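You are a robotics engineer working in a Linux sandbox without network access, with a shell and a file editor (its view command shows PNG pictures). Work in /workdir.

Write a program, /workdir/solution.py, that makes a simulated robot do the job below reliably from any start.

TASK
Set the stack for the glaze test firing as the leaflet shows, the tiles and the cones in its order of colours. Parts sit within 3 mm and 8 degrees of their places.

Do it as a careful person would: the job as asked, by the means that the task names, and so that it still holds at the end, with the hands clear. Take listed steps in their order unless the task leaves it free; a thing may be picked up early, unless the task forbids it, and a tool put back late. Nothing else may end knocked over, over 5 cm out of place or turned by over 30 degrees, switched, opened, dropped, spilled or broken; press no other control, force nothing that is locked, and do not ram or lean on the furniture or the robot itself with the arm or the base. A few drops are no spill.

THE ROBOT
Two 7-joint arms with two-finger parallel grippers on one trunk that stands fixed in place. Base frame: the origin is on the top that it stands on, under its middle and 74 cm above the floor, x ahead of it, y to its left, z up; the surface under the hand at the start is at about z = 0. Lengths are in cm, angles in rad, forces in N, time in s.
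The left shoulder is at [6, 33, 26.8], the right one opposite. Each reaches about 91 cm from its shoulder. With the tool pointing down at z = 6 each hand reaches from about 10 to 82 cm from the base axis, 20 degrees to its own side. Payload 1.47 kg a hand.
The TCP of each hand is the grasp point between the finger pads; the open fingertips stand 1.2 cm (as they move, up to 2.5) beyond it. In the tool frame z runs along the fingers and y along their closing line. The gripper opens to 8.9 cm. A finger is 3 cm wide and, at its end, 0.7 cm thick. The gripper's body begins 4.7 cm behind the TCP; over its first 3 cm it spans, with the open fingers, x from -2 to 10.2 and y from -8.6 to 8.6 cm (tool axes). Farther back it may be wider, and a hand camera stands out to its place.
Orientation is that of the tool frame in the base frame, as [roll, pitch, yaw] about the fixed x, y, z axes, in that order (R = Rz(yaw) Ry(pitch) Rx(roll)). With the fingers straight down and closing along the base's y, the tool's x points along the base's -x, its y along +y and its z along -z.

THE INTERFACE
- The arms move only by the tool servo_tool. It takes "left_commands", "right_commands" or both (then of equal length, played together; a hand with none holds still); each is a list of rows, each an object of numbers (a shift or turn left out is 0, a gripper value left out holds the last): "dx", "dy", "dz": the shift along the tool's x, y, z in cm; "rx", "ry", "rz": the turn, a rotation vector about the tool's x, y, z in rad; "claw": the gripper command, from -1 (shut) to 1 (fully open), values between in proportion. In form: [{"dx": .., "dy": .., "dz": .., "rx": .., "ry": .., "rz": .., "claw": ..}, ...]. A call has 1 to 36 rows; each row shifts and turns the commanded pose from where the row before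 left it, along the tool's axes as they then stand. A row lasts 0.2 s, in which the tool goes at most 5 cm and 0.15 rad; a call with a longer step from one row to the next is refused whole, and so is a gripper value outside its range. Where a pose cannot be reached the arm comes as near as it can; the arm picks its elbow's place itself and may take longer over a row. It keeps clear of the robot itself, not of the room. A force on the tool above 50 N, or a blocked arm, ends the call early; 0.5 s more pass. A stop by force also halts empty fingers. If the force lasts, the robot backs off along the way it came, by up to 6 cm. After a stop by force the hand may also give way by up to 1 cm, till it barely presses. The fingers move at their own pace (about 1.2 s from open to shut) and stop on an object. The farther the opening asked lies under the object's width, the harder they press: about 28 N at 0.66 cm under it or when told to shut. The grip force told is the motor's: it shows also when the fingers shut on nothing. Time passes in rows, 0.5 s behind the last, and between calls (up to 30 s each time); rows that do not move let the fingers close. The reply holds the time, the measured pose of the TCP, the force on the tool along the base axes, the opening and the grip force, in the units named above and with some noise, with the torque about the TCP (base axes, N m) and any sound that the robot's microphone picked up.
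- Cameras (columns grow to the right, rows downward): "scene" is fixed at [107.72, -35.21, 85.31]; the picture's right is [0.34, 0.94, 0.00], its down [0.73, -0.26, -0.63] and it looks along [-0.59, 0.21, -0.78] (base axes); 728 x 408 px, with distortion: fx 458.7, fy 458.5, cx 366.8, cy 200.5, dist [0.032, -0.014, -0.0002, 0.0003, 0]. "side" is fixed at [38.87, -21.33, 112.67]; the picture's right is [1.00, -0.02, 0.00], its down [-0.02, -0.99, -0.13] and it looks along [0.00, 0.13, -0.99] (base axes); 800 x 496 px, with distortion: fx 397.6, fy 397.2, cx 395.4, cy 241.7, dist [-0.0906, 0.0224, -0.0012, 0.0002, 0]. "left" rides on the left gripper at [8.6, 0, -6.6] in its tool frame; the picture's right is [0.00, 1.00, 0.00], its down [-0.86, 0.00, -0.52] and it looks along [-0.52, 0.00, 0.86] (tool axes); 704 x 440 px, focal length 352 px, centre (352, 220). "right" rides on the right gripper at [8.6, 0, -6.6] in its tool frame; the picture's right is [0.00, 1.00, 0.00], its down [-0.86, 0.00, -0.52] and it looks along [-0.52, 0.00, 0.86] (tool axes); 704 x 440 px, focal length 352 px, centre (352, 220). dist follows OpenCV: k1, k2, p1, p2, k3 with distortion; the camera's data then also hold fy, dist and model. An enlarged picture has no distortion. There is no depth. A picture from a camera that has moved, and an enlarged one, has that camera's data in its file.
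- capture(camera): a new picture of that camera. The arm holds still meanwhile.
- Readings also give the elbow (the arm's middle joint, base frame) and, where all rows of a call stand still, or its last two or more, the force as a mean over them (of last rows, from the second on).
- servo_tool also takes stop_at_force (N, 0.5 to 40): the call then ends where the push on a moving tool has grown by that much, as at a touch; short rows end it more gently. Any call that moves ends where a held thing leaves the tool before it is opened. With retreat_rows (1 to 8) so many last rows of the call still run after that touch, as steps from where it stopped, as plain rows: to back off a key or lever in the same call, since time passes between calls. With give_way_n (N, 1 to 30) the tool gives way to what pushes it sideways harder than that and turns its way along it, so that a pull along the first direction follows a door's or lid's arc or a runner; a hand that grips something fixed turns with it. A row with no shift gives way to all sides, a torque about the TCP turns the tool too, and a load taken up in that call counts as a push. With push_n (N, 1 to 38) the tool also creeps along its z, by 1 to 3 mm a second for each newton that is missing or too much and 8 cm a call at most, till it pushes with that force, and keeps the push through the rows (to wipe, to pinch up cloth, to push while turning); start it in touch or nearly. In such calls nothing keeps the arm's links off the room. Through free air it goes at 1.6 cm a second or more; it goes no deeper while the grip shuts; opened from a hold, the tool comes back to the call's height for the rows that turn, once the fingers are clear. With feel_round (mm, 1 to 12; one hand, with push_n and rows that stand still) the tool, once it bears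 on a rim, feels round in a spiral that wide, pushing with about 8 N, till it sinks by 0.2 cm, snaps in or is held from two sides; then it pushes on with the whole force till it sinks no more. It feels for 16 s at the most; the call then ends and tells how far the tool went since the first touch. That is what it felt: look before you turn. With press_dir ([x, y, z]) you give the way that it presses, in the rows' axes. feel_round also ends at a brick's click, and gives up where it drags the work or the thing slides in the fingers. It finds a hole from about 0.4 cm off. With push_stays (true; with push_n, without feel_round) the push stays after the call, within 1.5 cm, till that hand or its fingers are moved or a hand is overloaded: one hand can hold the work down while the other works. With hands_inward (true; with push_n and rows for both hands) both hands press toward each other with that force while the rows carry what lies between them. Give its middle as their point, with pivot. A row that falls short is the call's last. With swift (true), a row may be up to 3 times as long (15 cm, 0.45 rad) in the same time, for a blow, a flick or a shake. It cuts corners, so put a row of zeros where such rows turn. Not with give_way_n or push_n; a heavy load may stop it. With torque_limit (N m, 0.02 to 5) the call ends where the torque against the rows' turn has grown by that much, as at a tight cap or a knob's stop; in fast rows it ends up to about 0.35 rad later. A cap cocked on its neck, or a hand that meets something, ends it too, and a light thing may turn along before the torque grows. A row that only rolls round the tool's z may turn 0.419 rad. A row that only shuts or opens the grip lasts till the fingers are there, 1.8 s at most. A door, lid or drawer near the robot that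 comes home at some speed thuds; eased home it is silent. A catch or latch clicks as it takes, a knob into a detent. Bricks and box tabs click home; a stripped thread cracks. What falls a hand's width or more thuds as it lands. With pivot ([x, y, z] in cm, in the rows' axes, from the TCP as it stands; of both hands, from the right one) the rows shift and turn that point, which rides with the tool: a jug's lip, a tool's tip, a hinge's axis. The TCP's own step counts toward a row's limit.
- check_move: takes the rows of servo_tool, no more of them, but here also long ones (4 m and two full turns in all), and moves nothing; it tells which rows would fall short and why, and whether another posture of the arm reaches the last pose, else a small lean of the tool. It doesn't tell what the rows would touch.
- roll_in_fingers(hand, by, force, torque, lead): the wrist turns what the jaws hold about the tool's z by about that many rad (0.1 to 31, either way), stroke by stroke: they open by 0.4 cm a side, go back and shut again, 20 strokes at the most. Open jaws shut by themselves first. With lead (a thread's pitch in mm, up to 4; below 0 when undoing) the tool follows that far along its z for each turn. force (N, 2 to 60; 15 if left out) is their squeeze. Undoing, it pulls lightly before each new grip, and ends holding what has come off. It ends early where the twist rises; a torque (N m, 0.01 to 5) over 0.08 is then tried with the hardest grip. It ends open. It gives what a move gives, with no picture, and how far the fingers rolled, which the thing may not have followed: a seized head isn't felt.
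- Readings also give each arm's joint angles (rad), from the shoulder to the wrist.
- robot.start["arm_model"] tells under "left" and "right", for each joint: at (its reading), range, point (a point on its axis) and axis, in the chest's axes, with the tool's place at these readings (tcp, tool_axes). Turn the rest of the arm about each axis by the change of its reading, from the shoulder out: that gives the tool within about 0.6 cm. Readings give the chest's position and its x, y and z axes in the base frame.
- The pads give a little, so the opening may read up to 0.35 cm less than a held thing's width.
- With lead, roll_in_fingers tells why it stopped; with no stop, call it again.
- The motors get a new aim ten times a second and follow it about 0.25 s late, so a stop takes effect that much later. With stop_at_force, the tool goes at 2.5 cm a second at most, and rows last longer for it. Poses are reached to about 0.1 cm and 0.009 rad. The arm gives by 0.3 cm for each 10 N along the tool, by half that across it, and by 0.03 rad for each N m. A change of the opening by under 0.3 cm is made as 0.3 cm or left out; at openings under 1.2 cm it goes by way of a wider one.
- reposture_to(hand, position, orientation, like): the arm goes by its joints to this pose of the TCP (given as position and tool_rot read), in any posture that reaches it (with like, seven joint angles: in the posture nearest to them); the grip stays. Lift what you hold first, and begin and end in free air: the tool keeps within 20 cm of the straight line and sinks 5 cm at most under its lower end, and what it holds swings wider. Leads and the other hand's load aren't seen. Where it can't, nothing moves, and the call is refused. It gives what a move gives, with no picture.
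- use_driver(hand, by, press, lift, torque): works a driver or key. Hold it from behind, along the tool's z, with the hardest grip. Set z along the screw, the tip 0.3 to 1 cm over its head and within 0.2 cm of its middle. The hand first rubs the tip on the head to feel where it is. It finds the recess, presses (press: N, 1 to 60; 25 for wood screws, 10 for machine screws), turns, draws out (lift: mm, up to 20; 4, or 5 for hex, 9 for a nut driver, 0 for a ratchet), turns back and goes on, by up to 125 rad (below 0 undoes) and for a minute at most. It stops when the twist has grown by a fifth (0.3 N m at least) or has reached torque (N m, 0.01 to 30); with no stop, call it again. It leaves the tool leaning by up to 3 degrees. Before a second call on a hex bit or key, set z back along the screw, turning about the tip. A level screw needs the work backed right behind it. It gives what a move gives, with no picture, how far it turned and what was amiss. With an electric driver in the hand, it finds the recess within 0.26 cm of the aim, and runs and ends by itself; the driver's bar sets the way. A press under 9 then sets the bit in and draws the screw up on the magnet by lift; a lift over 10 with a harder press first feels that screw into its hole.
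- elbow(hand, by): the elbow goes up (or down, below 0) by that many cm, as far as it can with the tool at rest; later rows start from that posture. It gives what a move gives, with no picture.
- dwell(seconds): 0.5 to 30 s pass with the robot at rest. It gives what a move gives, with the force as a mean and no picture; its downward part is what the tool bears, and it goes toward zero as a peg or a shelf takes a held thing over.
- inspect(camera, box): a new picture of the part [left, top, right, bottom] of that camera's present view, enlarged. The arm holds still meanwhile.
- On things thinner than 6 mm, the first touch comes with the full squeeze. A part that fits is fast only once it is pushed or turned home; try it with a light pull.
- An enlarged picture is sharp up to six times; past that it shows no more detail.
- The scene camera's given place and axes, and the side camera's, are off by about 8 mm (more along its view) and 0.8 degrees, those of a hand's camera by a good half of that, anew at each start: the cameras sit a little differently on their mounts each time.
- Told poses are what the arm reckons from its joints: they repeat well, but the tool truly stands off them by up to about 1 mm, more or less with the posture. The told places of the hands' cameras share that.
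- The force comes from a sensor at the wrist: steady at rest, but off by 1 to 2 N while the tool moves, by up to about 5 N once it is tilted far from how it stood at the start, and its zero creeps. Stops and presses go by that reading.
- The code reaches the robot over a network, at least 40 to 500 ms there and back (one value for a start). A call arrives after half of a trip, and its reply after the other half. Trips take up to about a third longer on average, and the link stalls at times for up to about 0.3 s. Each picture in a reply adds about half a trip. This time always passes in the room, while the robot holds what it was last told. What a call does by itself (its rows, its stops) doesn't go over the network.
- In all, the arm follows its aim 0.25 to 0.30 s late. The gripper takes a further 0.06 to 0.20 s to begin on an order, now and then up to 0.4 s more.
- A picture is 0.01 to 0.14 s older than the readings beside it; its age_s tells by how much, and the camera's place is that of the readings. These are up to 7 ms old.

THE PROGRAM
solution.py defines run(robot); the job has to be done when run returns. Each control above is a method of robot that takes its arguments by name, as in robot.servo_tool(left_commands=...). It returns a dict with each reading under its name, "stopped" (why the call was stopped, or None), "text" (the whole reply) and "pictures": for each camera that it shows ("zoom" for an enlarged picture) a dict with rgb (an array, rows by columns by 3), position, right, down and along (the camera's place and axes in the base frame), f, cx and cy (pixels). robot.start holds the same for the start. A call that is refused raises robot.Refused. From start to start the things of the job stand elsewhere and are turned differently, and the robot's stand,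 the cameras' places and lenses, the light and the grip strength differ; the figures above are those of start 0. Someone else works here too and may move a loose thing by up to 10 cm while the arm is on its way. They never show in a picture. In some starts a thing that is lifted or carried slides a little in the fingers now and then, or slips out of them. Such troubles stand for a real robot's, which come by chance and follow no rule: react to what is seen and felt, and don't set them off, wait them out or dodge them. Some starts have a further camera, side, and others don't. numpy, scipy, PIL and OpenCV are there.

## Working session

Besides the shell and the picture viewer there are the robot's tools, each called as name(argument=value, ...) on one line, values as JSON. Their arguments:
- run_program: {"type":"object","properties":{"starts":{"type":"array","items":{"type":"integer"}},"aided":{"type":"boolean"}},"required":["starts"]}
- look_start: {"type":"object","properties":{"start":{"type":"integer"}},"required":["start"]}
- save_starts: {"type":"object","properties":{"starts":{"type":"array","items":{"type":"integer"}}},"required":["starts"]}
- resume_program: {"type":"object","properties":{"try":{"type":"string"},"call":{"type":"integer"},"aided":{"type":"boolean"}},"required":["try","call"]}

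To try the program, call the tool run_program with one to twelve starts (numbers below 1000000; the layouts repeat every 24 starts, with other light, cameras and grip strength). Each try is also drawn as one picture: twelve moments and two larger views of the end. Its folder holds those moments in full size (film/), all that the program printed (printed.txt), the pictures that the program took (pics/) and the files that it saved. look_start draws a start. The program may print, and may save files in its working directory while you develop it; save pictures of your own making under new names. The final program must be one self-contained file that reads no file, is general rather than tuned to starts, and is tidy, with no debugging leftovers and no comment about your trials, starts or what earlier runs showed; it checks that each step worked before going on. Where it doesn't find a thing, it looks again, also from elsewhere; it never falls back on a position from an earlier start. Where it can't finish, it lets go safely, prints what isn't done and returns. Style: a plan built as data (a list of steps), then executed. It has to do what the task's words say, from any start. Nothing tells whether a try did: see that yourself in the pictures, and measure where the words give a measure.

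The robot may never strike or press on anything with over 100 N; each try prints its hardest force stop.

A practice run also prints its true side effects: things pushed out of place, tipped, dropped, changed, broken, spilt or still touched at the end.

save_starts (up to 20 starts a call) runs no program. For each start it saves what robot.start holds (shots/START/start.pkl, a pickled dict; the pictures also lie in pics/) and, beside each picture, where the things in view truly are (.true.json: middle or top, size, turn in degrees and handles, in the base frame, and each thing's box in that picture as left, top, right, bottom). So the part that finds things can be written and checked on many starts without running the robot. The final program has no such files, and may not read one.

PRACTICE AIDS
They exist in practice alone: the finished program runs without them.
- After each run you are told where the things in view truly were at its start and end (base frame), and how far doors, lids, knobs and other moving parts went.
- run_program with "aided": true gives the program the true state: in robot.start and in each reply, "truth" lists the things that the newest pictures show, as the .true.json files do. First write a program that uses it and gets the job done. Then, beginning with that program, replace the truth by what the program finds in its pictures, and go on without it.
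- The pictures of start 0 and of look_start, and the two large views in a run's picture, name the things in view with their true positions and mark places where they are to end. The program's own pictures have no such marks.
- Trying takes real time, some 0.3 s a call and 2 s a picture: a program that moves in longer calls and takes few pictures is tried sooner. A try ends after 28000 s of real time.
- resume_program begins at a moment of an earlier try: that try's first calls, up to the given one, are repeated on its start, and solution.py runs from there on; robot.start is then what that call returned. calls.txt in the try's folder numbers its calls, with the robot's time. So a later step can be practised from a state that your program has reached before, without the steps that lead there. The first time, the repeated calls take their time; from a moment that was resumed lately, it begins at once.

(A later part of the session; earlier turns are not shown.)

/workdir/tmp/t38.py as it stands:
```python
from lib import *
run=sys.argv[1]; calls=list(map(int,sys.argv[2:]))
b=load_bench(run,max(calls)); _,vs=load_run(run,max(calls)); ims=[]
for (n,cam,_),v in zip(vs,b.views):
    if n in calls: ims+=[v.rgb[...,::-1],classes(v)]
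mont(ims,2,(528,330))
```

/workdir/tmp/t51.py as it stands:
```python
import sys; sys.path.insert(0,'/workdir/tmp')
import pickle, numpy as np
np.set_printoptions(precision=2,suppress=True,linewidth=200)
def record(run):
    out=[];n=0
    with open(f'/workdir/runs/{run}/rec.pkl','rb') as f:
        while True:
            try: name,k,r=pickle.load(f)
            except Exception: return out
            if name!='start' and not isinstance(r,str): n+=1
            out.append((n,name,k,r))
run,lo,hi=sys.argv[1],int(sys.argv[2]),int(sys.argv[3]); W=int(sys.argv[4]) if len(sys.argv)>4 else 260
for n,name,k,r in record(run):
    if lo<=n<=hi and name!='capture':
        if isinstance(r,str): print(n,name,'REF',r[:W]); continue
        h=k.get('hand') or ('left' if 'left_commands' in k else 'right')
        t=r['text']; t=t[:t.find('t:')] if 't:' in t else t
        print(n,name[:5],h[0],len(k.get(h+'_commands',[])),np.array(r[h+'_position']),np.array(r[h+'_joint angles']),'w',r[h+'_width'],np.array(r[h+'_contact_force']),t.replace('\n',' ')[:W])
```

View /workdir/tmp/a.png

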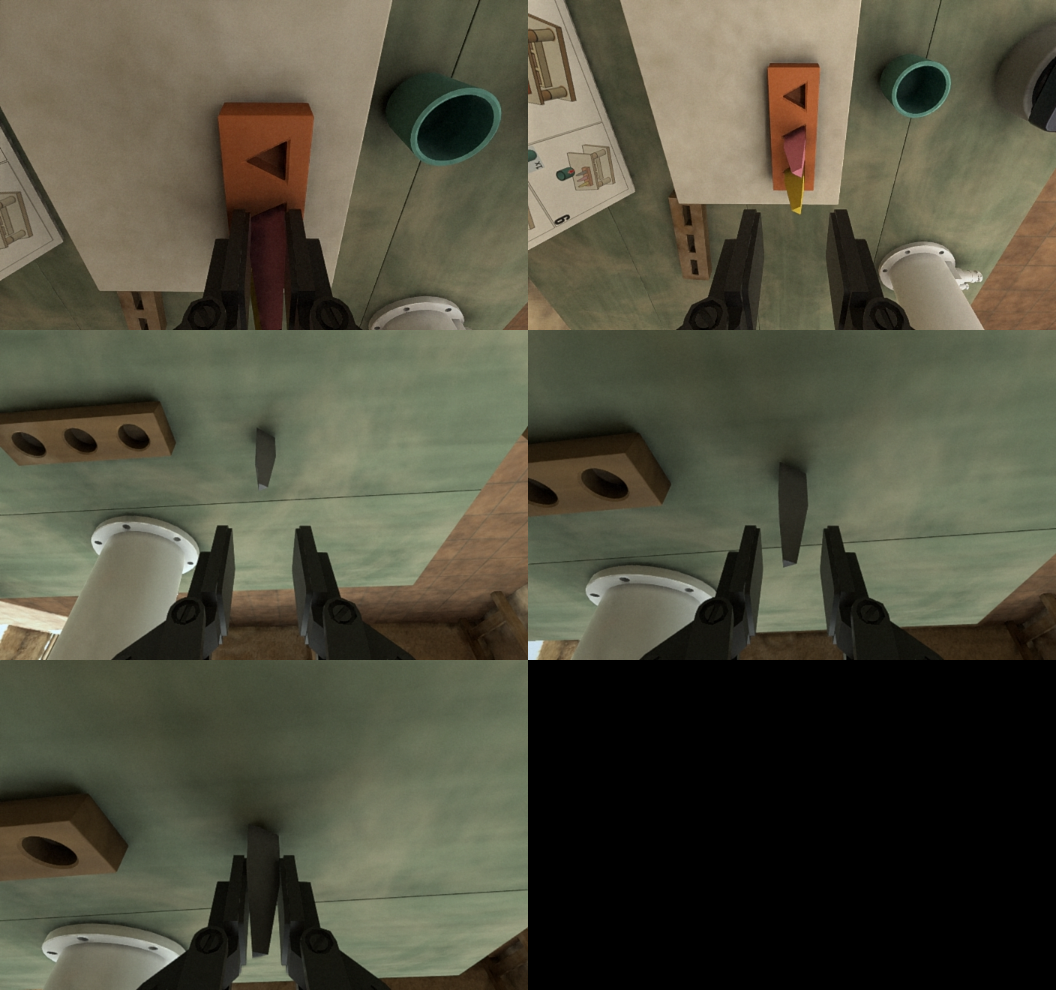

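View /workdir/runs/025_start58/film.png

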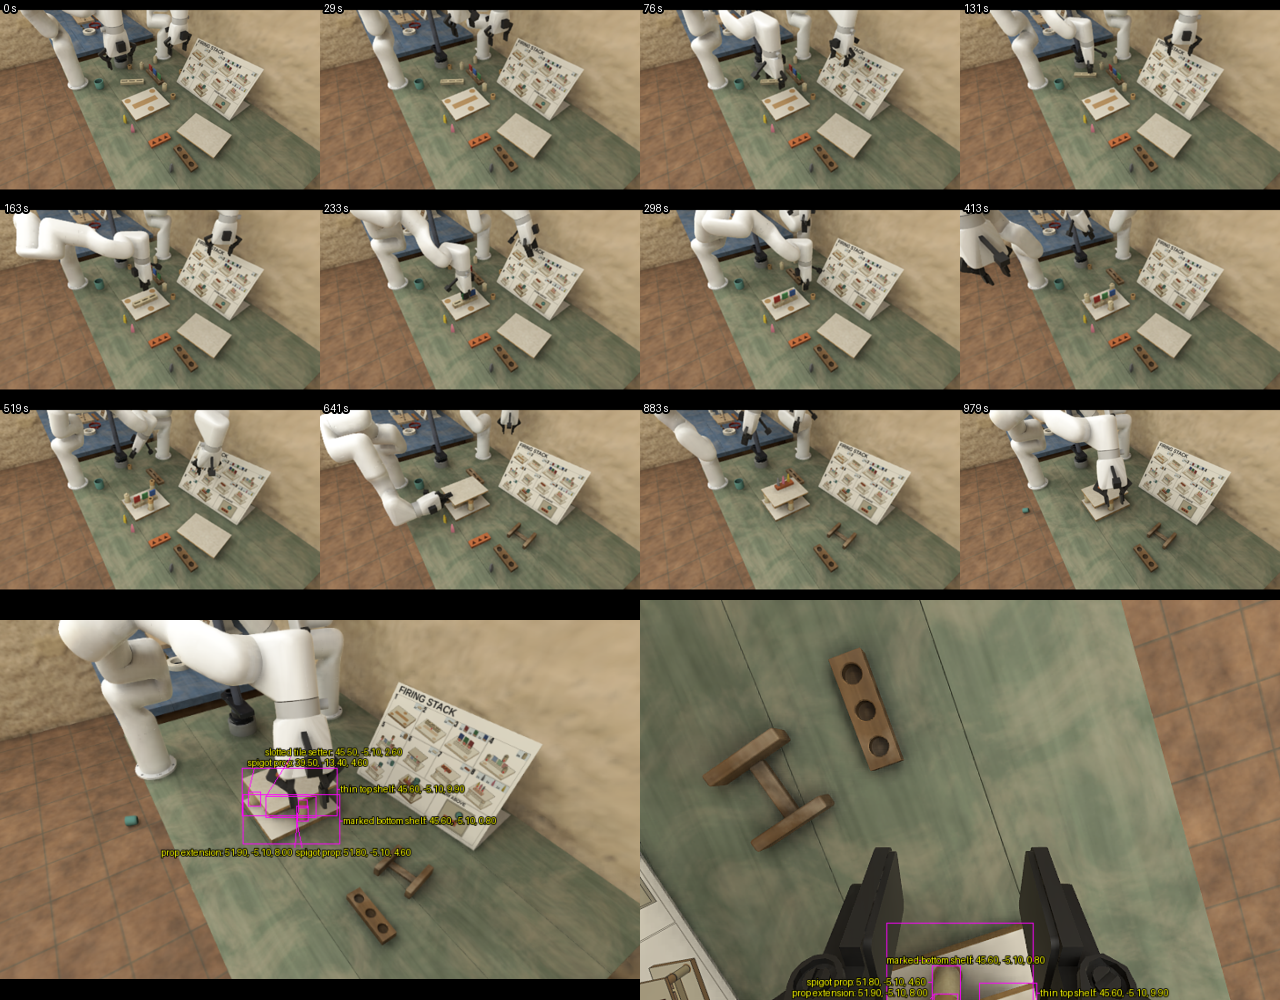

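```bash
cd /workdir && python tmp/t38.py 025_start53 477 481 483 && python tmp/t51.py 025_start58 468 478 200; cat runs/025_start58/printed.txt; grep -n "" runs/025_start58/calls.txt | sed -n '485,500p' | cut -c1-200
```

```text
469 servo r 6 [ 17.43 -22.36   7.3 ] [ 1.98 -1.   -1.33  2.8  -0.77  1.5  -2.42] w 6.8 [ 0.  -0.1 -1.2] 
471 servo r 9 [ 17.41 -22.39   4.8 ] [ 2.02 -0.96 -1.44  2.81 -0.84  1.42 -2.42] w 6.8 [ 0.  -0.2 -0.9] 
472 servo r 1 [ 17.41 -22.39   4.81] [ 2.02 -0.96 -1.44  2.81 -0.84  1.42 -2.42] w 5.28 [ 0.   0.  -0.7] 
474 servo r 14 [ 19.91 -19.88  13.33] [ 2.04 -0.99 -1.19  2.63 -0.61  1.64 -2.44] w 5.25 [-0.1  0.  -2.2] 
475 repos r 0 [35.16 -7.09 25.63] [ 2.37 -1.14 -1.34  1.91 -0.45  1.68 -1.81] w 1.92 [ 0.1 -0.9 -0.1] 
476 servo r 1 [35.05 -7.12 25.6 ] [ 2.38 -1.14 -1.34  1.91 -0.45  1.68 -1.81] w 0.0 [-0.2 -0.1 -0.8] 
477 servo r 1 [35.05 -7.12 25.59] [ 2.38 -1.14 -1.34  1.91 -0.45  1.68 -1.81] w 4.48 [-0.4  0.  -0.7] 
478 servo r 12 [38.09 -7.95 35.34] [ 2.48 -1.02 -1.29  1.56 -0.35  1.91 -1.82] w 4.48 [ 0.  -0.2 -1. ] 
sim 979 real 1970 cpu 198 calls 505
485:485 947.9 s reposture_to
486:486 948.0 s capture
487:487 950.1 s reposture_to
488:488 950.2 s capture
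489:489 955.6 s reposture_to
490:490 955.8 s capture
491:491 958.6 s reposture_to
492:492 958.7 s capture
493:493 960.5 s reposture_to
494:494 960.6 s capture
495:495 965.7 s reposture_to
496:496 965.8 s capture
497:497 968.8 s reposture_to
498:498 970.7 s reposture_to
499:499 970.8 s capture
500:500 973.5 s reposture_to
```

View /workdir/tmp/a.png

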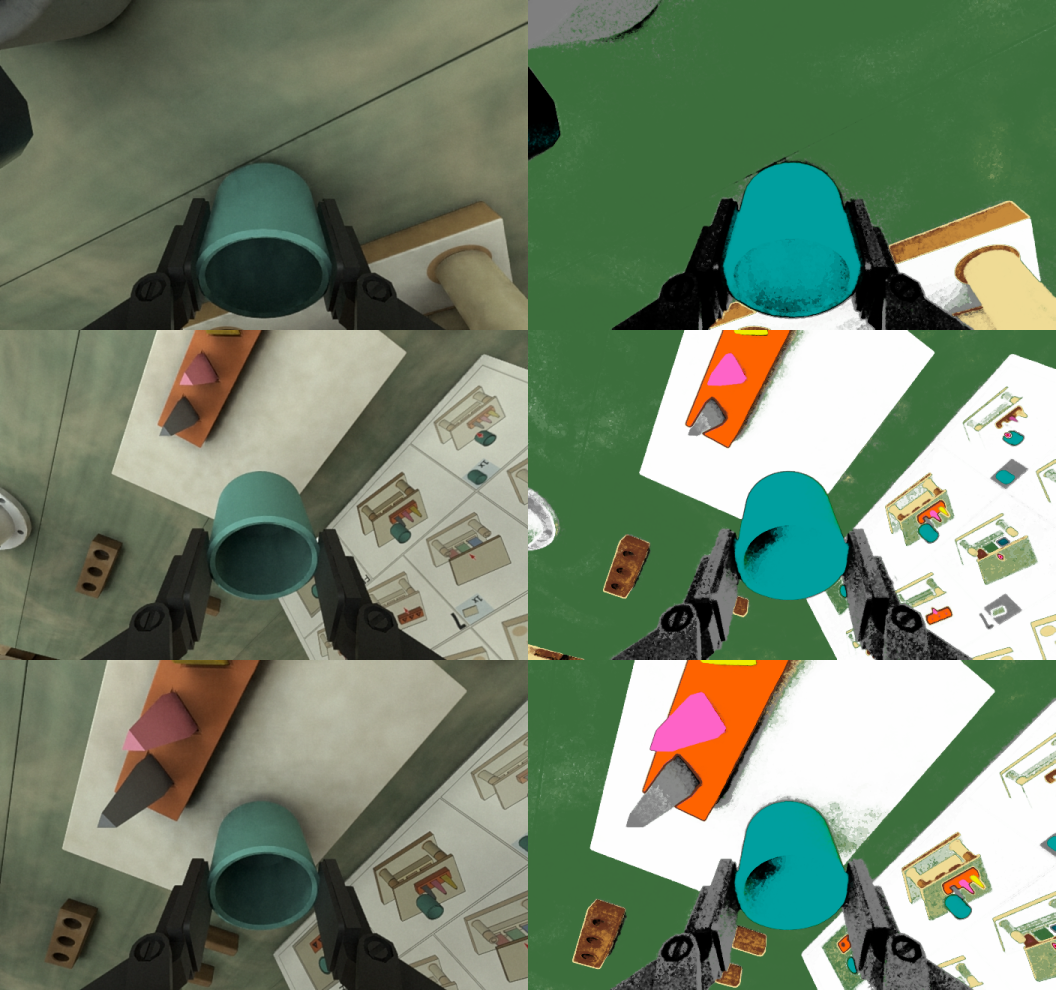

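```bash
cd /workdir && python tmp/t38.py 025_start58 437 439 473; cat src/45_fit.py
```

```text
# ------------------------------------------------------------ finding and measuring things

def edges_in_view(view, kind, pose, screens, outline_only=False):
    """The edge points of a thing that a view shows: their numbers, their places, their
    outward normals in the picture, and the share of the outline that they make up."""
    edges, eye = kind.edges, view.eye
    local = (inverse(pose) @ eye)[:3, 3]
    facing = (edges.faces[..., :3] @ local + edges.faces[..., 3] > 0).sum(1)
    if outline_only:
        index = np.flatnonzero((facing == 1) & (edges.colours != ""))
        index = index[::len(index) // 90 + 1]
    else:
        sharp = np.sum(edges.faces[:, 0, :3] * edges.faces[:, 1, :3], axis=1) < 0.6
        index = np.flatnonzero((facing == 1) | (facing == 2) & sharp)
    whole = len(index)
    for solid in kind.solids:
        index = index[~solid.hides(local, edges.points[index], -0.02)]
    index = index[view.sees(apply(pose, edges.points[index]), screens)]
    across = np.cross(edges.points[index] - local, edges.lines[index])
    across *= np.sign(np.sum(across * (local - edges.middles[index]), axis=1))[:, None]
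    normals = across @ pose[:3, :3].T @ eye[:3, :2]
    normals /= length(normals)[:, None] + 1e-9
    colours = np.where(facing[index] == 1, edges.colours[index], "")
    return index, apply(pose, edges.points[index]), normals, colours, len(index) / max(whole, 1)


def match(kind, pose, shifts, views, screens, slack):
    """How well the colours in the views agree with the pose after each shift; 1 at best."""
    total, weight = np.zeros(len(shifts)), 0.15
    for view in views:
        index, points, normals, colours, share = edges_in_view(view, kind, pose, screens, True)
        if len(index) < 6:
            continue
        inward = apply(pose, kind.edges.middles[index]) - points
        pixels, depth = view.project(points + shifts[:, None])
        outer = pixels + normals * np.maximum(2.5, slack * view.focal[0] / depth.clip(2))[..., None]
        depths = np.minimum(np.where(index % 2, 1.5, 4) * slack / length(inward), 0.5)
        inner = view.project(points + inward * depths[:, None] + shifts[:, None])[0]
        agreement = np.zeros(depth.shape)
        for colour in set(colours):
            own = colours == colour
            agreement[:, own] = view.chance(colour, inner[:, own]) - view.chance(colour, outer[:, own])
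        total += share * agreement.mean(1)
        weight += share
    return total / weight


def trace(view, pixels, normals, colours, reach):
    """How far along each normal the nearest strong edge lies (pixels), and how clear it is."""
    step = max(0.5, reach / 10)
    offsets = np.arange(-int(reach / step) - 5, int(reach / step) + 6) * step
    line = pixels[:, None] + offsets[:, None] * normals[:, None]
    aside = normals[:, None, ::-1] * (-1.3, 1.3)
    rgb = pick(view.rgb, np.stack([line - aside, line, line + aside])).mean(0)
    contrast = rgb @ np.array([(0.33, 0.34, 0.33), (1.2, -1.2, 0), (0, 1, -1)]).T
    slope = length(gaussian_filter1d(contrast, max(1.0, 0.9 / step), axis=1, order=1)) / step
    merit = np.sqrt(slope) * np.exp(-(offsets / reach) ** 2 / 2)
    for colour in set(colours) - {""}:
        own = colours == colour
        chance = view.chance(colour, line[own])
        merit[own] *= 0.4 + (np.roll(chance, 5, axis=1) - np.roll(chance, -5, axis=1)).clip(0)
    peak = (slope > np.roll(slope, 1, axis=1)) & (slope >= np.roll(slope, -1, axis=1))
    merit *= peak & (np.abs(offsets) <= reach)
    best, rows = merit.argmax(1).clip(1, len(offsets) - 2), np.arange(len(pixels))
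    before, top, after = (slope[rows, best + k] for k in (-1, 0, 1))
    finer = (after - before) / (2 * (2 * top - before - after).clip(1e-6))
    clear = ((top * max(1, step) - 1.2) / 3).clip(0, 1) * (merit[rows, best] > 0)
    return offsets[best] + step * finer.clip(-0.5, 0.5), clear


def freedom(spreads, about=np.eye(4)):
    """The twists by which a pose may be off, from six spreads along and about some axes."""
    axes, point = about[:3, :3], about[:3, 3]
    return np.block([[axes, np.cross(point, axes.T).T], [np.zeros((3, 3)), axes]]) * spreads


def stands_round(thing):
    """Whether a turn about the upright leaves a thing the same."""
    return not thing.kind.turns and abs(thing.pose[2, 2]) > 0.9


def on_table(thing, shift, turn):
    """The freedom of a thing that lies on something level."""
    spreads = (shift, shift, 0, 0, 0, 0 if stands_round(thing) else turn)
    return freedom(spreads, inverse(thing.pose) @ at(*thing.middle))


def fit(things, views, others, freedoms, reaches=(0.6, 0.3, 0.15)):
    """Moves the things, views and cameras in freedoms until the edges meet those seen.

    Returns for each thing the share of its visible edge points that were met, and their count.
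    """
    slots = {block: slice(6 * n, 6 * n + 6) for n, block in enumerate(freedoms)}
    state, support = np.zeros(6 * len(slots)), {}
    for reach in reaches:
        rows, misses, weights, scales, owners = [np.zeros((0, len(state)))], [[]], [[]], [[]], []
        for thing in things:
            rest = [other for other in dict.fromkeys([*things, *others]) if other is not thing]
            alike = [other for other in rest if (thing.kind, other.kind) == (TOP_SHELF, BOTTOM_SHELF)]
            screens = Screens(solids_of(rest), backdrops=solids_of(alike))
            for view in views:
                index, points, normals, colours, _ = edges_in_view(view, thing.kind, thing.pose, screens)
                if len(index) < 3:
                    continue
                pixels, depth = view.project(points)
                size = depth / view.focal[0]
                miss, clear = trace(view, pixels, normals, colours, max(2.5, reach / np.median(size)))
                local = apply(inverse(view.eye), points)
                pull = np.c_[normals, -np.sum(normals * local[:, :2], axis=1) / depth]
                own = pull @ view.eye[:3, :3].T @ thing.pose[:3, :3]
                by_view = -np.c_[pull, np.cross(local, pull)]
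                row = np.zeros((len(index), len(state)))
                for block, slope in ((thing, np.c_[own, np.cross(thing.kind.edges.points[index], own)]),
                                     (view, by_view), (view.camera, by_view)):
                    if block in slots:
                        row[:, slots[block]] = slope @ freedoms[block]
                rows.append(row)
                misses.append(miss * size)
                weights.append(clear * np.where((colours == "") & (reach > 0.35), 0.2, 1))
                scales.append(np.hypot(0.025, 0.6 * size))
                owners += [thing] * len(index)
        rows, misses, weights, scales = map(np.concatenate, (rows, misses, weights, scales))
        step = np.zeros(len(state))
        for blur in reach * np.array([1, 0.5, 0.25, 0.1, 0.1]):
            trust = weights / (1 + (misses - rows @ step) ** 2 / (scales ** 2 + blur ** 2)) ** 2
            weighted = rows.T * trust / (2 * scales) ** 2
            step = np.linalg.solve(weighted @ rows + np.eye(len(state)), weighted @ misses - state)
        state += step
        for block, slot in slots.items():
            block.pose = block.pose @ twist(freedoms[block] @ step[slot])
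        met = weights * np.exp(-((misses - rows @ step) / scales) ** 2 / 4)
        for thing in things:
            own = np.array([owner is thing for owner in owners], bool)
            support[thing] = Support(met[own].sum() / (own.sum() + 3), own.sum())
    return support


Support = namedtuple("Support", "share count")


def as_seen(thing, view, others):
    """A thing's kind with only the edge points that a view shows clearly, each just where it shows."""
    index, points, normals, colours, _ = edges_in_view(view, thing.kind, thing.pose, Screens(solids_of(others)))
    if len(index) < 10:
        return thing.kind
    pixels, depth = view.project(points)
    size = depth / view.focal[0]
    miss, clear = trace(view, pixels, normals, colours, max(2.5, 0.2 / np.median(size)))
    points = points + (normals * (miss * size)[:, None]) @ view.eye[:3, :2].T
    kind = copy.copy(thing.kind)
    edges = Edges(*(column[index] for column in kind.edges))._replace(points=apply(inverse(thing.pose), points))
    kind.edges, kind.solids = Edges(*(column[clear > 0.4] for column in edges)), []
    return kind


def grid(step, count):
    """Level shifts on a square grid."""
    steps = np.arange(-count, count + 1) * step
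    return box(steps, steps, (0,))


def search(kind, pose, views, others, spread, turns):
    """The best match for the pose, after level shifts up to spread and those turns about
    the upright through its middle, as (score, thing)."""
    screens = Screens(solids_of(others))
    thing = Thing(kind, pose)
    views = [view for view in views if view.frames(apply(pose, kind.corners)).any()]
    for step in spread / 5 / 3 ** np.arange(2 + (spread > 6)):
        shifts, pivot = grid(step, 5), at(*thing.middle)
        poses = [pivot @ at(yaw=turn) @ inverse(pivot) @ thing.pose for turn in turns]
        scores = np.array([match(kind, p, shifts, views, screens, 0.7 * step) for p in poses])
        turn, shift = np.unravel_index(scores.argmax(), scores.shape)
        thing.pose = at(*shifts[shift]) @ poses[turn]
        turns = np.arange(-2, 3) * (turns[1] - turns[0]) / 2.5 if len(turns) > 1 else [0]
    return scores.max(), thing


def all_turns(kind, pose):
    """Turns about the upright that cover every look of a thing that lies like this."""
    count = kind.turns if pose[2, 2] > 0.9 else 1
    return np.arange(0, 2 * np.pi / count - 0.01, np.pi / 15) if count else [0.0]


def settle(thing, views, others):
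    """Fits a thing's edges, also with the turns that its colours do not tell apart."""
    turns = np.arange(4) * np.pi / 6 if thing.kind.turns == 3 else (0,)
    if thing.kind is PLAQUE or thing.pose[2, 2] < 0.9:
        turns = (0, np.pi)
    pivot = at(*apply(thing.pose, thing.kind.patches[0][1]).mean(0))
    results, others = [], [other for other in others if other is not thing]
    reaches = [reach for reach in (2, 1.2, 0.6, 0.3, 0.15, 0.15) if reach < max(1, thing.kind.radius / 10)]
    for turn in turns:
        trial = Thing(thing.kind, pivot @ at(yaw=turn) @ inverse(pivot) @ thing.pose)
        support = fit([trial], views, others, {trial: on_table(trial, 2, 0.5)}, reaches)[trial]
        results.append((support, trial.pose))
    support, thing.pose = max(results, key=lambda result: result[0].share)
    return support


def chart(colour, views, area):
    """How much the views agree that each point of a grid has that colour."""
    votes, seen = np.zeros(area.shape[:2]), np.full(area.shape[:2], 0.3)
    coarse = area[1::3, 1::3]
    for view in views:
        sees = np.uint8(view.sees(coarse.reshape(-1, 3)).reshape(coarse.shape[:2]))
        sees = cv2.resize(sees, area.shape[1::-1], interpolation=cv2.INTER_NEAREST)
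        votes += sees * view.chance(colour, view.project(area)[0])
        seen += sees
    return votes / seen


def spots(kind, stand, turns, views, area):
    """The places in an area (a grid of points) where a thing's colours gather, best first."""
    steps = np.array([area[1, 0] - area[0, 0], area[0, 1] - area[0, 0]])[:, :2]
    half = int((length(apply(stand, kind.corners)[:, :2]).max() + 2.5) / length(steps[0]))
    cells = np.moveaxis(np.mgrid[-half:half + 1, -half:half + 1], 0, -1) @ steps
    fields, charts = np.zeros((len(turns), *area.shape[:2])), {}
    for colour, corners in kind.patches:
        corners = apply(stand, corners)
        key = colour, corners[:, 2].mean().round(1)
        if key not in charts:
            charts[key] = chart(colour, views, area + (0, 0, key[1]))
        for field, turn in zip(fields, turns):
            sides = ConvexHull(apply(at(yaw=turn), corners)[:, :2]).equations
            outside = (cells @ sides[:, :2].T + sides[:, 2]).max(-1)
            inner, outer = outside < 0.2, (outside > 0.5) & (outside < 2.5)
            stencil = inner / inner.sum() - outer / outer.sum()
            field += cv2.filter2D(charts[key], -1, stencil, borderType=cv2.BORDER_CONSTANT)
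    field = fields.max(0) / len(kind.patches)
    peaks = (field > 0.12) & (field == cv2.dilate(field, np.ones((7, 7))))
    return area[peaks][np.argsort(-field[peaks])]


def overlaps(thing, solids):
    """Whether the core of a thing lies in any of the solids."""
    core = apply(thing.pose, (thing.kind.corners + thing.kind.middle) / 2)
    return nearest(solids, np.vstack([core, thing.middle]), 1).min() < -0.1


def find(kind, stands, views, others, area, count=1, turns=None):
    """The best matches in the area for things of a kind that lie in one of these ways."""
    matches = []
    larger = solids_of(other for other in others if other.kind.radius >= kind.radius)
    for stand in stands:
        angles = turns or all_turns(kind, stand)
        places = spots(kind, stand, angles, views, area)
        off_the_robot = nearest(views[0].screens.solids, places + (0, 0, 0.5), 2) > 0.8
        poses = [at(*place) @ stand for place in places[off_the_robot]]
        poses = [pose for pose in poses if not overlaps(Thing(kind, pose), larger)]
        matches += [search(kind, pose, views, others, max(1.5, 0.3 * kind.radius), angles)
                    for pose in poses[:count + 3]]
    found = []
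    for score, thing in sorted(matches, key=lambda pair: -pair[0])[:count + 3]:
        if score > 0.25:
            support = settle(thing, views, others)
            if support.share > 0.3 and not overlaps(thing, solids_of(others)):
                found.append((score + support.share, thing))
    best = []
    note("   ", kind.name, [(*t.pose[:2, 3].round(), round(s, 2)) for s, t in found])  #D
    for score, thing in sorted(found, key=lambda pair: -pair[0]):
        if len(best) < count and not overlaps(thing, solids_of(best)):
            thing.score = score  #D
            best.append(thing)
    return best
```

View /workdir/tmp/a.png

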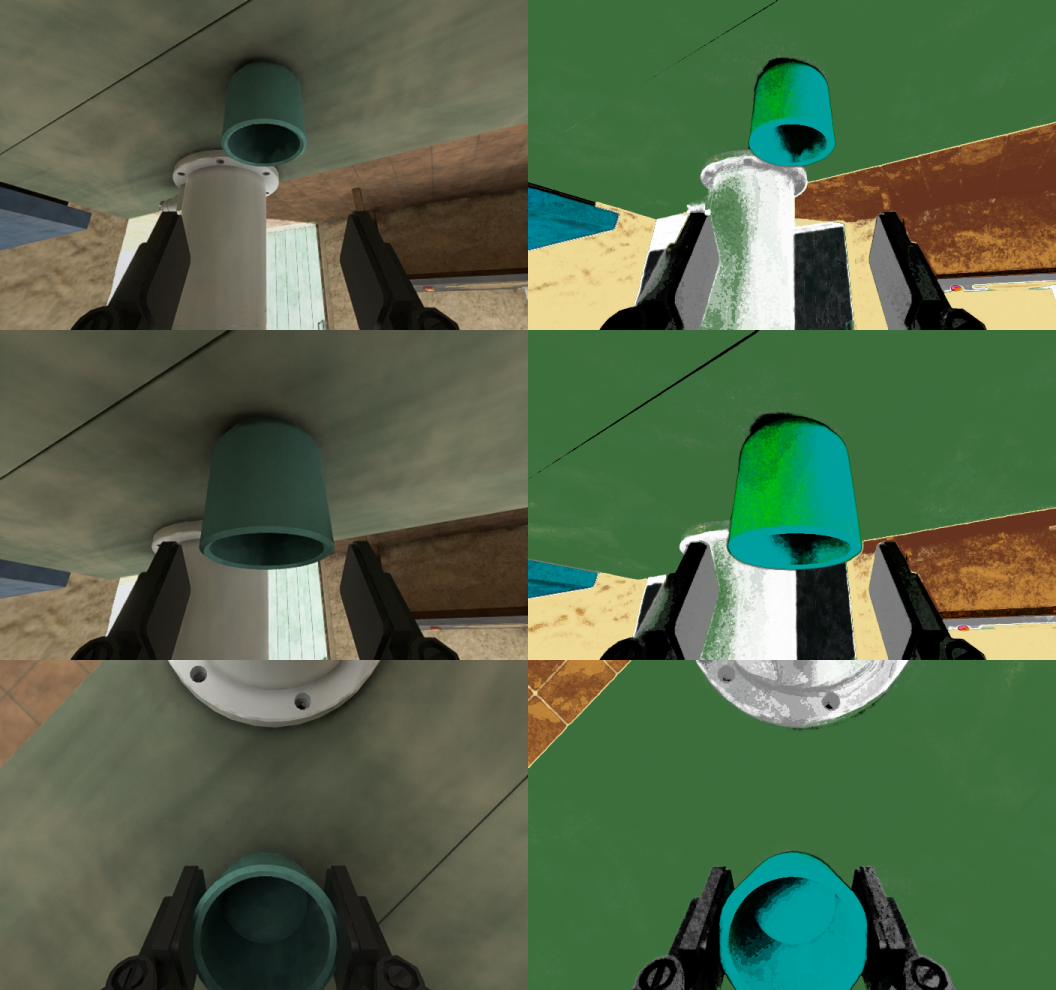

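```bash
cd /workdir && cat src/55_grips.py src/75_planner.py
```

```text
# ------------------------------------------------------------------- grips and approaches

PLAY = 1.4              # the jaws open this much wider than the part
STAND_OFF = 7.0         # a look from close by is taken this far back along the fingers
SHELF_LEAN = 0.44       # a low shelf is raised to this lean before it leaves its rest
# How far the jaws are tilted to get under a low shelf, how far they then reach over its
# edge, and the cost of that.
WEDGES = [(0.72, 2.7, 0), (0.84, 2.5, 2), (0.96, 2.25, 8)]

# tool is the tool's pose in the part's axes while the part is carried. Jaws that come askew
# turn the part by up to that angle as they shut, so it has to be set down and taken anew.
Grip = namedtuple("Grip", "tool width cost wedge bite askew", defaults=[0, 0, 0])
# A way of meeting a part at a pose. grip is the grip, turned by one of the part's symmetries;
# empty and loaded are the tool's poses from the part outward; the postures are those at the
# part and at the ends of these ways.
Station = namedtuple("Station", "cost grip empty loaded opening posture empty_posture loaded_posture")


def shelf_grips():
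    """Grips on the top shelf's edges: square ones that start as a wedge, and level ones."""
    for side, half, offsets in ((0, 10.25, (0, 2.6, 5.2)), (np.pi / 2, 8, (0, 2.3, 4.5, 7))):
        offsets = {sign * offset for offset in offsets for sign in (1, -1)}
        styles = [(0, *wedge) for wedge in WEDGES] + [(skew, 0, 3.4, 3 * abs(skew)) for skew in (-0.7, 0, 0.7)]
        for offset, roll, (skew, wedge, bite, cost) in itertools.product(
                offsets, (np.pi / 2, -np.pi / 2), styles):
            axes = pointing(side + skew - roll, 0, roll)
            edge = spin(2, side) @ (-half, offset, 0.45)
            tool = frame(axes, edge + axes[:, 2] * (bite - fingertip_reach(0.9)))
            yield Grip(tool, 0.9, cost + 0.7 * abs(offset), wedge, bite)


@functools.cache
def grips_of(kind):
    """The ways to hold a part, the plainest first.

    Tilted jaws take it with the pads' lower corners, or with the upper ones so as to stay short of it.
    """
    grips = list(shelf_grips()) if kind is TOP_SHELF else []
    for hold, tilt in itertools.product(kind.holds, np.radians(np.arange(-75, 46, 15))):
        for yaw in (0, np.pi) if kind.turns in (1, 3) else (0,):
            axes = pointing(yaw, tilt)
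            pad = (0.8 * np.sign(tilt), 0, fingertip_reach(hold.width) - (0.8 if tilt else 1.0))
            cost = hold.cost + 5 * abs(tilt) + 3 * tilt ** 2
            grips.append(Grip(frame(axes, hold.point - axes @ pad), hold.width, cost))
            if kind in (SETTER, PLAQUE):
                turns = (-0.6, 0.6) * bool(not hold.cost and 0.4 < abs(tilt) < 0.8)
            else:
                turns = (-0.35, 0.35) * bool(kind.turns == 3 and tilt < -0.9)
            grips += [grips[-1]._replace(cost=cost + 60, askew=turn) for turn in turns]
            if not kind.turns and 0.4 < abs(tilt) < 0.8:
                short = hold.point - axes @ np.multiply(pad, (-1, 1, 1))
                grips.append(Grip(frame(axes, short), hold.width, cost + 20))
    return sorted(grips, key=lambda grip: grip.cost)


def fallen_grips(thing):
    """Grips across and along a part that lies on its side. Those near its top end can stand it up.

    A cone's sloping faces tend to slip out of the pads; these hold it well where they reach below it.
    """
    kind, pose, grips = thing.kind, thing.pose, []
    heading = np.arctan2(pose[1, 2], pose[0, 2])
    side = np.array([-np.sin(heading), np.cos(heading), 0]) @ pose[:3, :3]
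    depth, top = (kind.corners @ np.cross(side, (0, 0, 1))).max() - 0.18, kind.patches[0][1][:, 2].max()
    across, ends = np.ptp(kind.corners @ side), [(np.pi / 2, kind.height)]
    bites = [(1.1, 1.1, 0), (1.05, depth, 30)] if kind.turns == 3 else [(across, depth, 0)]
    styles = [(0, width, below, lean, max(top - 1.1, 0.45 + 3 * np.cos(lean)), cost)
              for width, below, cost in bites for lean in np.radians((45, 35, 25, 15))]
    styles += [(turn, width, depth, lean, kind.middle[2], 5 + 5 * abs(lean) + 5 * turn)
               for turn, width in ends + [(0, across)] * (kind.turns != 3)
               for lean in np.radians((0, -20, 20, -40, 40))]
    for (turn, width, below, lean, height, cost), way in itertools.product(styles, (1, -1)):
        inset = min(below / (abs(np.sin(lean)) + np.cos(lean)), 0.9)
        axes = pointing(heading + turn + (way > 0) * np.pi, way * lean)
        pad = (np.sign(way * lean) * (1.6 - inset), 0, fingertip_reach(width) - inset)
        tool = frame(axes, (pose @ at(z=height))[:3, 3] - axes @ pad)
        grips += [Grip(inverse(pose) @ tool, width, cost)] * bool(height < kind.height + 0.15)
    return sorted(grips, key=lambda grip: grip.cost)


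def rise_of(kind):
    """How far a part is lifted straight up, to be clear of where it sits."""
    return 2.5 if kind is not TOP_SHELF else 1.5


def lies_low(kind, pose):
    """Whether this is a shelf that lies too low for a level hand."""
    return kind is TOP_SHELF and pose[2, 3] < 6


def ways(kind, pose, grip):
    """The tool's poses from a part outward, empty and loaded, and the opening to come with."""
    tool = pose @ at(yaw=grip.askew) @ grip.tool
    if kind is not TOP_SHELF:
        above = at(z=rise_of(kind)) @ tool
        way = [tool, above, above @ at(z=-STAND_OFF / 2), above @ at(z=-STAND_OFF)]
        return way, way, min(grip.width + PLAY + 6 * abs(grip.askew), FULL_OPENING)
    if not lies_low(kind, pose):
        loaded = [at(z=z) @ tool for z in (0, rise_of(kind), 3.5, 6)]
        return [tool @ at(z=-z) for z in (0, 3, 6, 9)], loaded, grip.width + PLAY
    return shelf_pickup(pose, grip)


def shelf_pickup(pose, grip):
    """The ways for a low shelf.

    The tilted jaws wedge its edge, and flatten as they raise it about the far end of its rest.
    """
    inward = grip.tool[:3, 2]
    ahead = frame(np.c_[inward, np.cross((0, 0, 1), inward), (0, 0, 1)])
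    tool, ahead = inverse(ahead) @ grip.tool, pose @ ahead
    edge, hinge = (-10.25, 4.7) if abs(inward[0]) > 0.7 else (-8, 5.1)

    def jaws(lean, wedge, play=0.0):
        """The tool and its opening when the shelf leans, and the jaws stand at an angle to it."""
        width = (0.9 + grip.bite * max(0, np.sin(wedge))) / np.cos(wedge) + play
        tilted = spin(1, wedge)
        tcp = tilted @ (grip.bite - fingertip_reach(width), 0, width / 2 - play / 5) + (edge, tool[1, 3], 0)
        raised = ahead @ at(hinge) @ frame(spin(1, lean)) @ at(-hinge)
        return raised @ frame(tilted @ tool[:3, :3], tcp), width

    entry, opening = jaws(0, grip.wedge, 1.0)
    shares = np.linspace(0, 1, 7)
    arc = [jaws(SHELF_LEAN * share, (grip.wedge + 0.03) * (1 - share ** 1.4) - 0.03)[0] for share in shares]
    level = at(z=13) @ pose @ grip.tool
    loaded = arc + [at(z=3) @ arc[-1], between(at(z=3) @ arc[-1], level, 0.5), level]
    return [entry @ at(z=-z) for z in (0, 3, 6.5, 10)], loaded, opening


def stations(kind, pose, grip, space_for):
    """The stations at which an arm can meet a part with that grip, the cheapest first.

    space_for(width, load, also) gives the arm's space without the part, plus the things in also.
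    """
    if lies_low(kind, pose) and not grip.wedge:
        return []
    grips = [grip._replace(tool=turn @ grip.tool) for turn in symmetries(kind)]
    empty, loaded, opening = map(np.array, zip(*(ways(kind, pose, g) for g in grips)))
    bare = space_for(opening[0], None, [Thing(kind, pose)])
    full = space_for(grip.width, Thing(kind, inverse(grip.tool)), [])
    arm = bare.arm
    rooms = [space.hand_room(way.reshape(-1, 4, 4)).reshape(way.shape[:2]) for space, way in (
        (bare, empty), (full, loaded[:, -3:]), (space_for(grip.width, None, []), loaded[:, :-3]))]
    hand_room = np.hstack(rooms).min(1)
    usable = np.flatnonzero((hand_room > TIGHT_ROOM) & (rooms[0][:, -1] > 1) & (rooms[1][:, -1] > 1))
    index, q = arm.postures(empty[usable, 0], max(32, 200 // len(grips)))
    if not len(index):
        return []
    blind, screens = np.zeros(len(grips)), Screens(full.solids)
    marks = apply(pose, 0.9 * kind.corners[::len(kind.corners) // 16 + 1] + (0, 0, 0.3))
    for n in usable[np.unique(index)] if kind is not TOP_SHELF else ():
        blind[n] = np.mean([screens.hide(eye[:3, 3], marks) for eye in empty[n, 1::2] @ HAND_CAMERA])
    index, room = usable[index], bare.arm_room(q)
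    index, q, room = index[room > 0], q[room > 0], room[room > 0]
    slack, ends, swing = arm.room_in_joints(q), [], 0
    for way, space in ((empty, bare), (loaded, full)):
        end = q
        for n in range(1, way.shape[1] if len(q) else 0):
            end = arm.follow(end, way[index, n])
            missed = np.maximum(*gap(arm.tool(end), way[index, n])) > 0.02
            slack = np.minimum(slack, arm.room_in_joints(end) - missed)
            room = np.minimum(room, space.arm_room(end))
        ends.append(end)
        swing = swing + np.abs(end - q).max(1)
    cost = (grip.cost + 3 * swing + 25 * (0.4 - slack).clip(0) + 1.5 * (4 - room).clip(0)
            + 8 * (0.7 - hand_room[index]).clip(0) + 25 * blind[index] + 15 * (np.abs(q[:, 1]) - LOW_ELBOW).clip(0))
    bend = np.abs([end[:, 5] for end in ends]).min(0)
    cost += 20 * (BENT_WRIST + 0.1 - bend).clip(0) + 4 * (q[:, 5] < 0) * (kind is not TOP_SHELF)
    good = np.flatnonzero((slack > 0.1) & (room > 0))
    return [Station(cost[n], grips[index[n]], empty[index[n]], loaded[index[n]], opening[0],
                    q[n], ends[0][n], ends[1][n]) for n in good[np.argsort(cost[good])][:150]]


# ---------------------------------------------------------------------- planning a transfer

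# A station that a hand goes to, and the postures that lead there.
Leg = namedtuple("Leg", "hand station route")
# A hand, the stations at which it takes a thing and sets it down, and the cost of that.
Option = namedtuple("Option", "cost hand source target")
Transfer = namedtuple("Transfer", "leg goal")


class Planner:
    """Plans how a thing gets to a pose while the other things stay where they are."""

    def __init__(self, bench, thing, things=None):
        self.bench, self.rig, self.thing, self.kind = bench, bench.rig, thing, thing.kind
        self.riders, self.known = bench.riders(thing), {}
        self.things = bench.others(thing, *self.riders) if things is None else things
        self.fallen = thing in bench.things and thing.pose[2, 2] < 0.9 and bool(thing.kind.falls)
        self.grips = fallen_grips(thing) if self.fallen else grips_of(thing.kind)

    def space(self, hand, width, load=None, also=()):
        """An arm's space. What stands on the thing only counts where the thing itself does."""
        things = [*self.things, *also, *self.riders * bool(also)]
        return self.bench.space(hand, width, load, things, alone=True)

    def stations(self, pose, hand, grip):
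        key = pose.tobytes(), hand, grip.tool.tobytes(), grip.askew
            found = stations(self.kind, pose, grip, functools.partial(self.space, hand))
            for tool in (tool for shunned, tool in self.bench.shunned if shunned == hand):
                found = [s._replace(cost=s.cost + 40 * np.less(gap(s.empty[0], tool), (5, 0.5)).all())
                         for s in found]
            self.known[key] = sorted((s for s in found if s.cost < grip.cost + 80), key=lambda s: s.cost)

    def reachable(self):
        """Whether a hand can get at the thing with a plain grip."""
        return any(self.stations(self.thing.pose, hand, grip)
                   for grip in self.grips if grip.cost < 20 for hand in HANDS)

    def empty_leg(self, hand, station, pose):
        """The way of an empty hand to a station at the thing, or None."""
        space = self.space(hand, station.opening, None, [Thing(self.kind, pose)])
        route = space.route(self.rig.posture(hand), station.empty_posture, self.bench.random)
        return route and Leg(hand, station, route)

    def loaded_leg(self, hand, station, begin):
        """The way of a hand that holds the thing from a posture to a station, or None."""
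        space = self.space(hand, station.grip.width, Thing(self.kind, inverse(station.grip.tool)))
        route = space.route(begin, station.loaded_posture, self.bench.random)
        return route and Leg(hand, station, route)

    def options(self, start, goal, onward=False):
        """The cheapest pairs of stations at which one arm can take the thing and set it down."""
        options = []
        for grip, hand in itertools.product(self.grips, HANDS):
            if len(options) > 12 and grip.cost + 12 > min(option.cost for option in options):
                break
            ends = (start, hand, grip), (goal, hand, grip._replace(askew=0))
            if not all(self.stations(*end) for end in (ends[::-1] if onward else ends)):
                continue
            sources, targets = (self.stations(*end) for end in ends)
            starts, stops = (np.array([s.loaded_posture for s in group]) for group in (sources, targets))
            reach = travel_time(np.array([s.empty_posture for s in sources]), self.rig.posture(hand))
            costs = (travel_time(starts[:, None], stops) + np.c_[0.6 * reach + [s.cost for s in sources]]
                     + [t.cost for t in targets])
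            costs[np.outer(starts[:, 5], stops[:, 5]) < 0] = np.inf
            for _ in range(5):
                i, j = np.unravel_index(costs.argmin(), costs.shape)
                if costs[i, j] < np.inf:
                    options.append(Option(costs[i, j], hand, sources[i], targets[j]))
                costs[np.ix_(length(starts - starts[i]) < 1.5, length(stops - stops[j]) < 1.5)] = np.inf
        return sorted(options, key=lambda option: option.cost)

    def routed(self, options, start):
        """The leg to the source of the first option for which there are clear routes, or None."""
        for _, hand, source, target in options[:14]:
            leg = self.loaded_leg(hand, target, source.loaded_posture) and self.empty_leg(hand, source, start)
            if leg:
                return leg
        return None

    def direct(self, goal):
        options = [option for option in self.options(self.thing.pose, goal) if not option.source.grip.askew]
        leg = self.routed(options, self.thing.pose)
        return leg and Transfer(leg, goal)

    def pickup(self, goal):
        """A transfer that only gets the thing into a hand, or None."""
        sources = [(hand, station) for grip, hand in itertools.product(self.grips, HANDS)
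                   for station in unlike(self.stations(self.thing.pose, hand, grip), 2)]
        for hand, station in sorted(sources, key=lambda source: source[1].cost)[:14]:
            leg = self.empty_leg(hand, station, self.thing.pose)
            if leg:
                return Transfer(leg, goal)
        return None

    def parking_places(self, keep_off, lying=False):
        """Poses at which the thing can stand or lie on the table for a while, away from some points."""
        places = self.bench.table.area(3)[3:-3, 3:-3].reshape(-1, 3)
        room = nearest(MAST + solids_of(self.things), places + (0, 0, 1), 20) - self.kind.radius
        for point in keep_off:
            room = np.minimum(room, length((places - point)[:, :2]) - 20)
        reach = np.array([length((places - arm.shoulder)[:, :2]) for arm in self.rig.arms.values()])
        costs = (np.abs(reach.min(0) - 40) + 0.3 * reach.max(0) + 5 * (9 - room).clip(0)
                 + 0.2 * length(places - keep_off[-1]))
        costs[(room < 2) | (reach.min(0) < 20)] = np.inf
        poses, rests = [], [pose for pose in resting_poses(self.kind) if abs(pose[2, 2]) < 0.1] if lying else [at()]
        while len(poses) < 16 and costs.min() < np.inf:
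            best = places[costs.argmin()]
            poses += [at(*best, self.bench.random.uniform(-np.pi, np.pi)) @ rest for rest in (rests * 2)[:2]]
            costs[length(places - best) < 8] = np.inf
        return poses

    def ledges(self):
        """Poses in which a fallen cone lies on the tile rack, its tip jutting out for a good grip."""
        if self.kind.turns != 3 or abs(self.thing.pose[2, 3] - RACK.height - 0.5) < 0.15:
            return []
        rack, lying = self.bench.of_kind(RACK)[0].pose, at(z=RACK.height) @ resting_poses(self.kind)[1]
        rims = [at(x, -2.05) for x in (0, -2.9, 2.9, -7, 7)] + [at(yaw=np.pi / 2) @ at(y=-8.8)]
        poses = [rack @ turn @ rim @ lying for rim in rims for turn in symmetries(RACK)]
        return [pose for pose in poses if any(self.stations(pose, hand, grip) for grip in self.grips[:2] for hand in HANDS)]

    def parking(self, places, goal=None):
        """A transfer to one of these poses; with a goal, to one from where another leads there."""
        pairs = []
        for place in places:
            first = self.options(self.thing.pose, place)
            second = first and (goal is None or self.options(place, goal, True))
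            if second:
                pairs.append((first[0].cost + (goal is not None and second[0].cost), place, first, second))
            if len(pairs) > 3:
                break
        for _, place, first, second in sorted(pairs, key=lambda pair: pair[0]):
            leg = (goal is None or self.routed(second, place)) and self.routed(first, self.thing.pose)
            if leg:
                return Transfer(leg, place)
        return None

    def transfer(self, goal):
        """The next transfer on the thing's way to the goal, or None."""
        if self.kind is TOP_SHELF:
            return self.direct(goal) or self.pickup(goal)
        places = functools.partial(self.parking_places, [goal[:3, 3]])
        if self.fallen:
            return self.parking(self.ledges()) or self.parking(places()) or self.parking(places(lying=True))
        return self.direct(goal) or self.parking(places(), goal)

    def targets(self, hand, grip, goal, begin):
        """The stations at the goal, each with its cost from a posture, the cheapest first."""
        return sorted(((station.cost + 2 * travel_time(station.loaded_posture, begin), station)
                       for station in self.stations(goal, hand, grip) if station.loaded_posture[5] * begin[5] > 0),
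                      key=lambda pair: pair[0])

    def delivery(self, hand, grip, goal, begin, tries=6):
        """The leg on which a hand that holds the thing brings it to the goal, or None."""
        targets = unlike([station for _, station in self.targets(hand, grip, goal, begin)], tries)
        return next(filter(None, (self.loaded_leg(hand, station, begin) for station in targets)), None)

    def meetings(self, giver, grip, grips, goal):
        """Poses in the air with a station for either hand, as (cost, pose, given, taken)."""
        taker, random = other_hand(giver), self.bench.random
        for _ in range(120):
            pose = at(*random.uniform((22, -30, 18, -np.pi), (65, 30, 38, np.pi)))
            given = self.targets(giver, grip, pose, self.rig.posture(giver))[:12:4]
            for n in random.permutation(len(grips))[:5 if given else 0]:
                pairs = [(cost + b.cost, a, b) for b in unlike(self.stations(pose, taker, grips[n]), 5)
                         for cost, a in given if self.apart({giver: a, taker: b}) > 3]
                if pairs:
                    yield min(((cost + (self.targets(taker, b.grip, goal, b.loaded_posture) or [[50]])[0][0],
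                                pose, a, b) for cost, a, b in pairs), key=lambda meeting: meeting[0])

    def handover(self, giver, grip, goal):
        """A pose in the air, the giver's leg to it, and the station at which the other hand takes over.

        If no grip that suits the goal can be had, any other one is a step on the way.
        """
        taker = other_hand(giver)
        level = [other for other in self.grips if not other.wedge]
        useful = [other for other in level if self.stations(goal, taker, other)]
        for grips in filter(None, (useful, useful, level, level)):
            meetings = itertools.islice(self.meetings(giver, grip, grips, goal), 40)
            for _, pose, given, taken in sorted(meetings, key=lambda meeting: meeting[0])[:8]:
                leg = self.loaded_leg(giver, given, self.rig.posture(giver))
                if leg and (grips is level or self.delivery(taker, taken.grip, goal, taken.loaded_posture, 2)):
                    return pose, leg, taken
        raise Trouble("the hands find no place to meet")

    def apart(self, stations):
        """The least room between the arms while they come to and leave their stations."""
        (a, a_radii), (b, b_radii) = (
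            (arm.spheres(np.array([stations[hand].posture, stations[hand].empty_posture]))[0].reshape(-1, 3),
             np.tile(arm.radii, 2)) for hand, arm in self.rig.arms.items())
        return (length(a[:, None] - b) - a_radii[:, None] - b_radii).min()


def unlike(stations, count):
    """The first so many stations whose postures differ well from each other."""
    kept = []
    for station in stations:
        if len(kept) < count and all(length(station.posture - other.posture) > 1 for other in kept):
            kept.append(station)
    return kept
```

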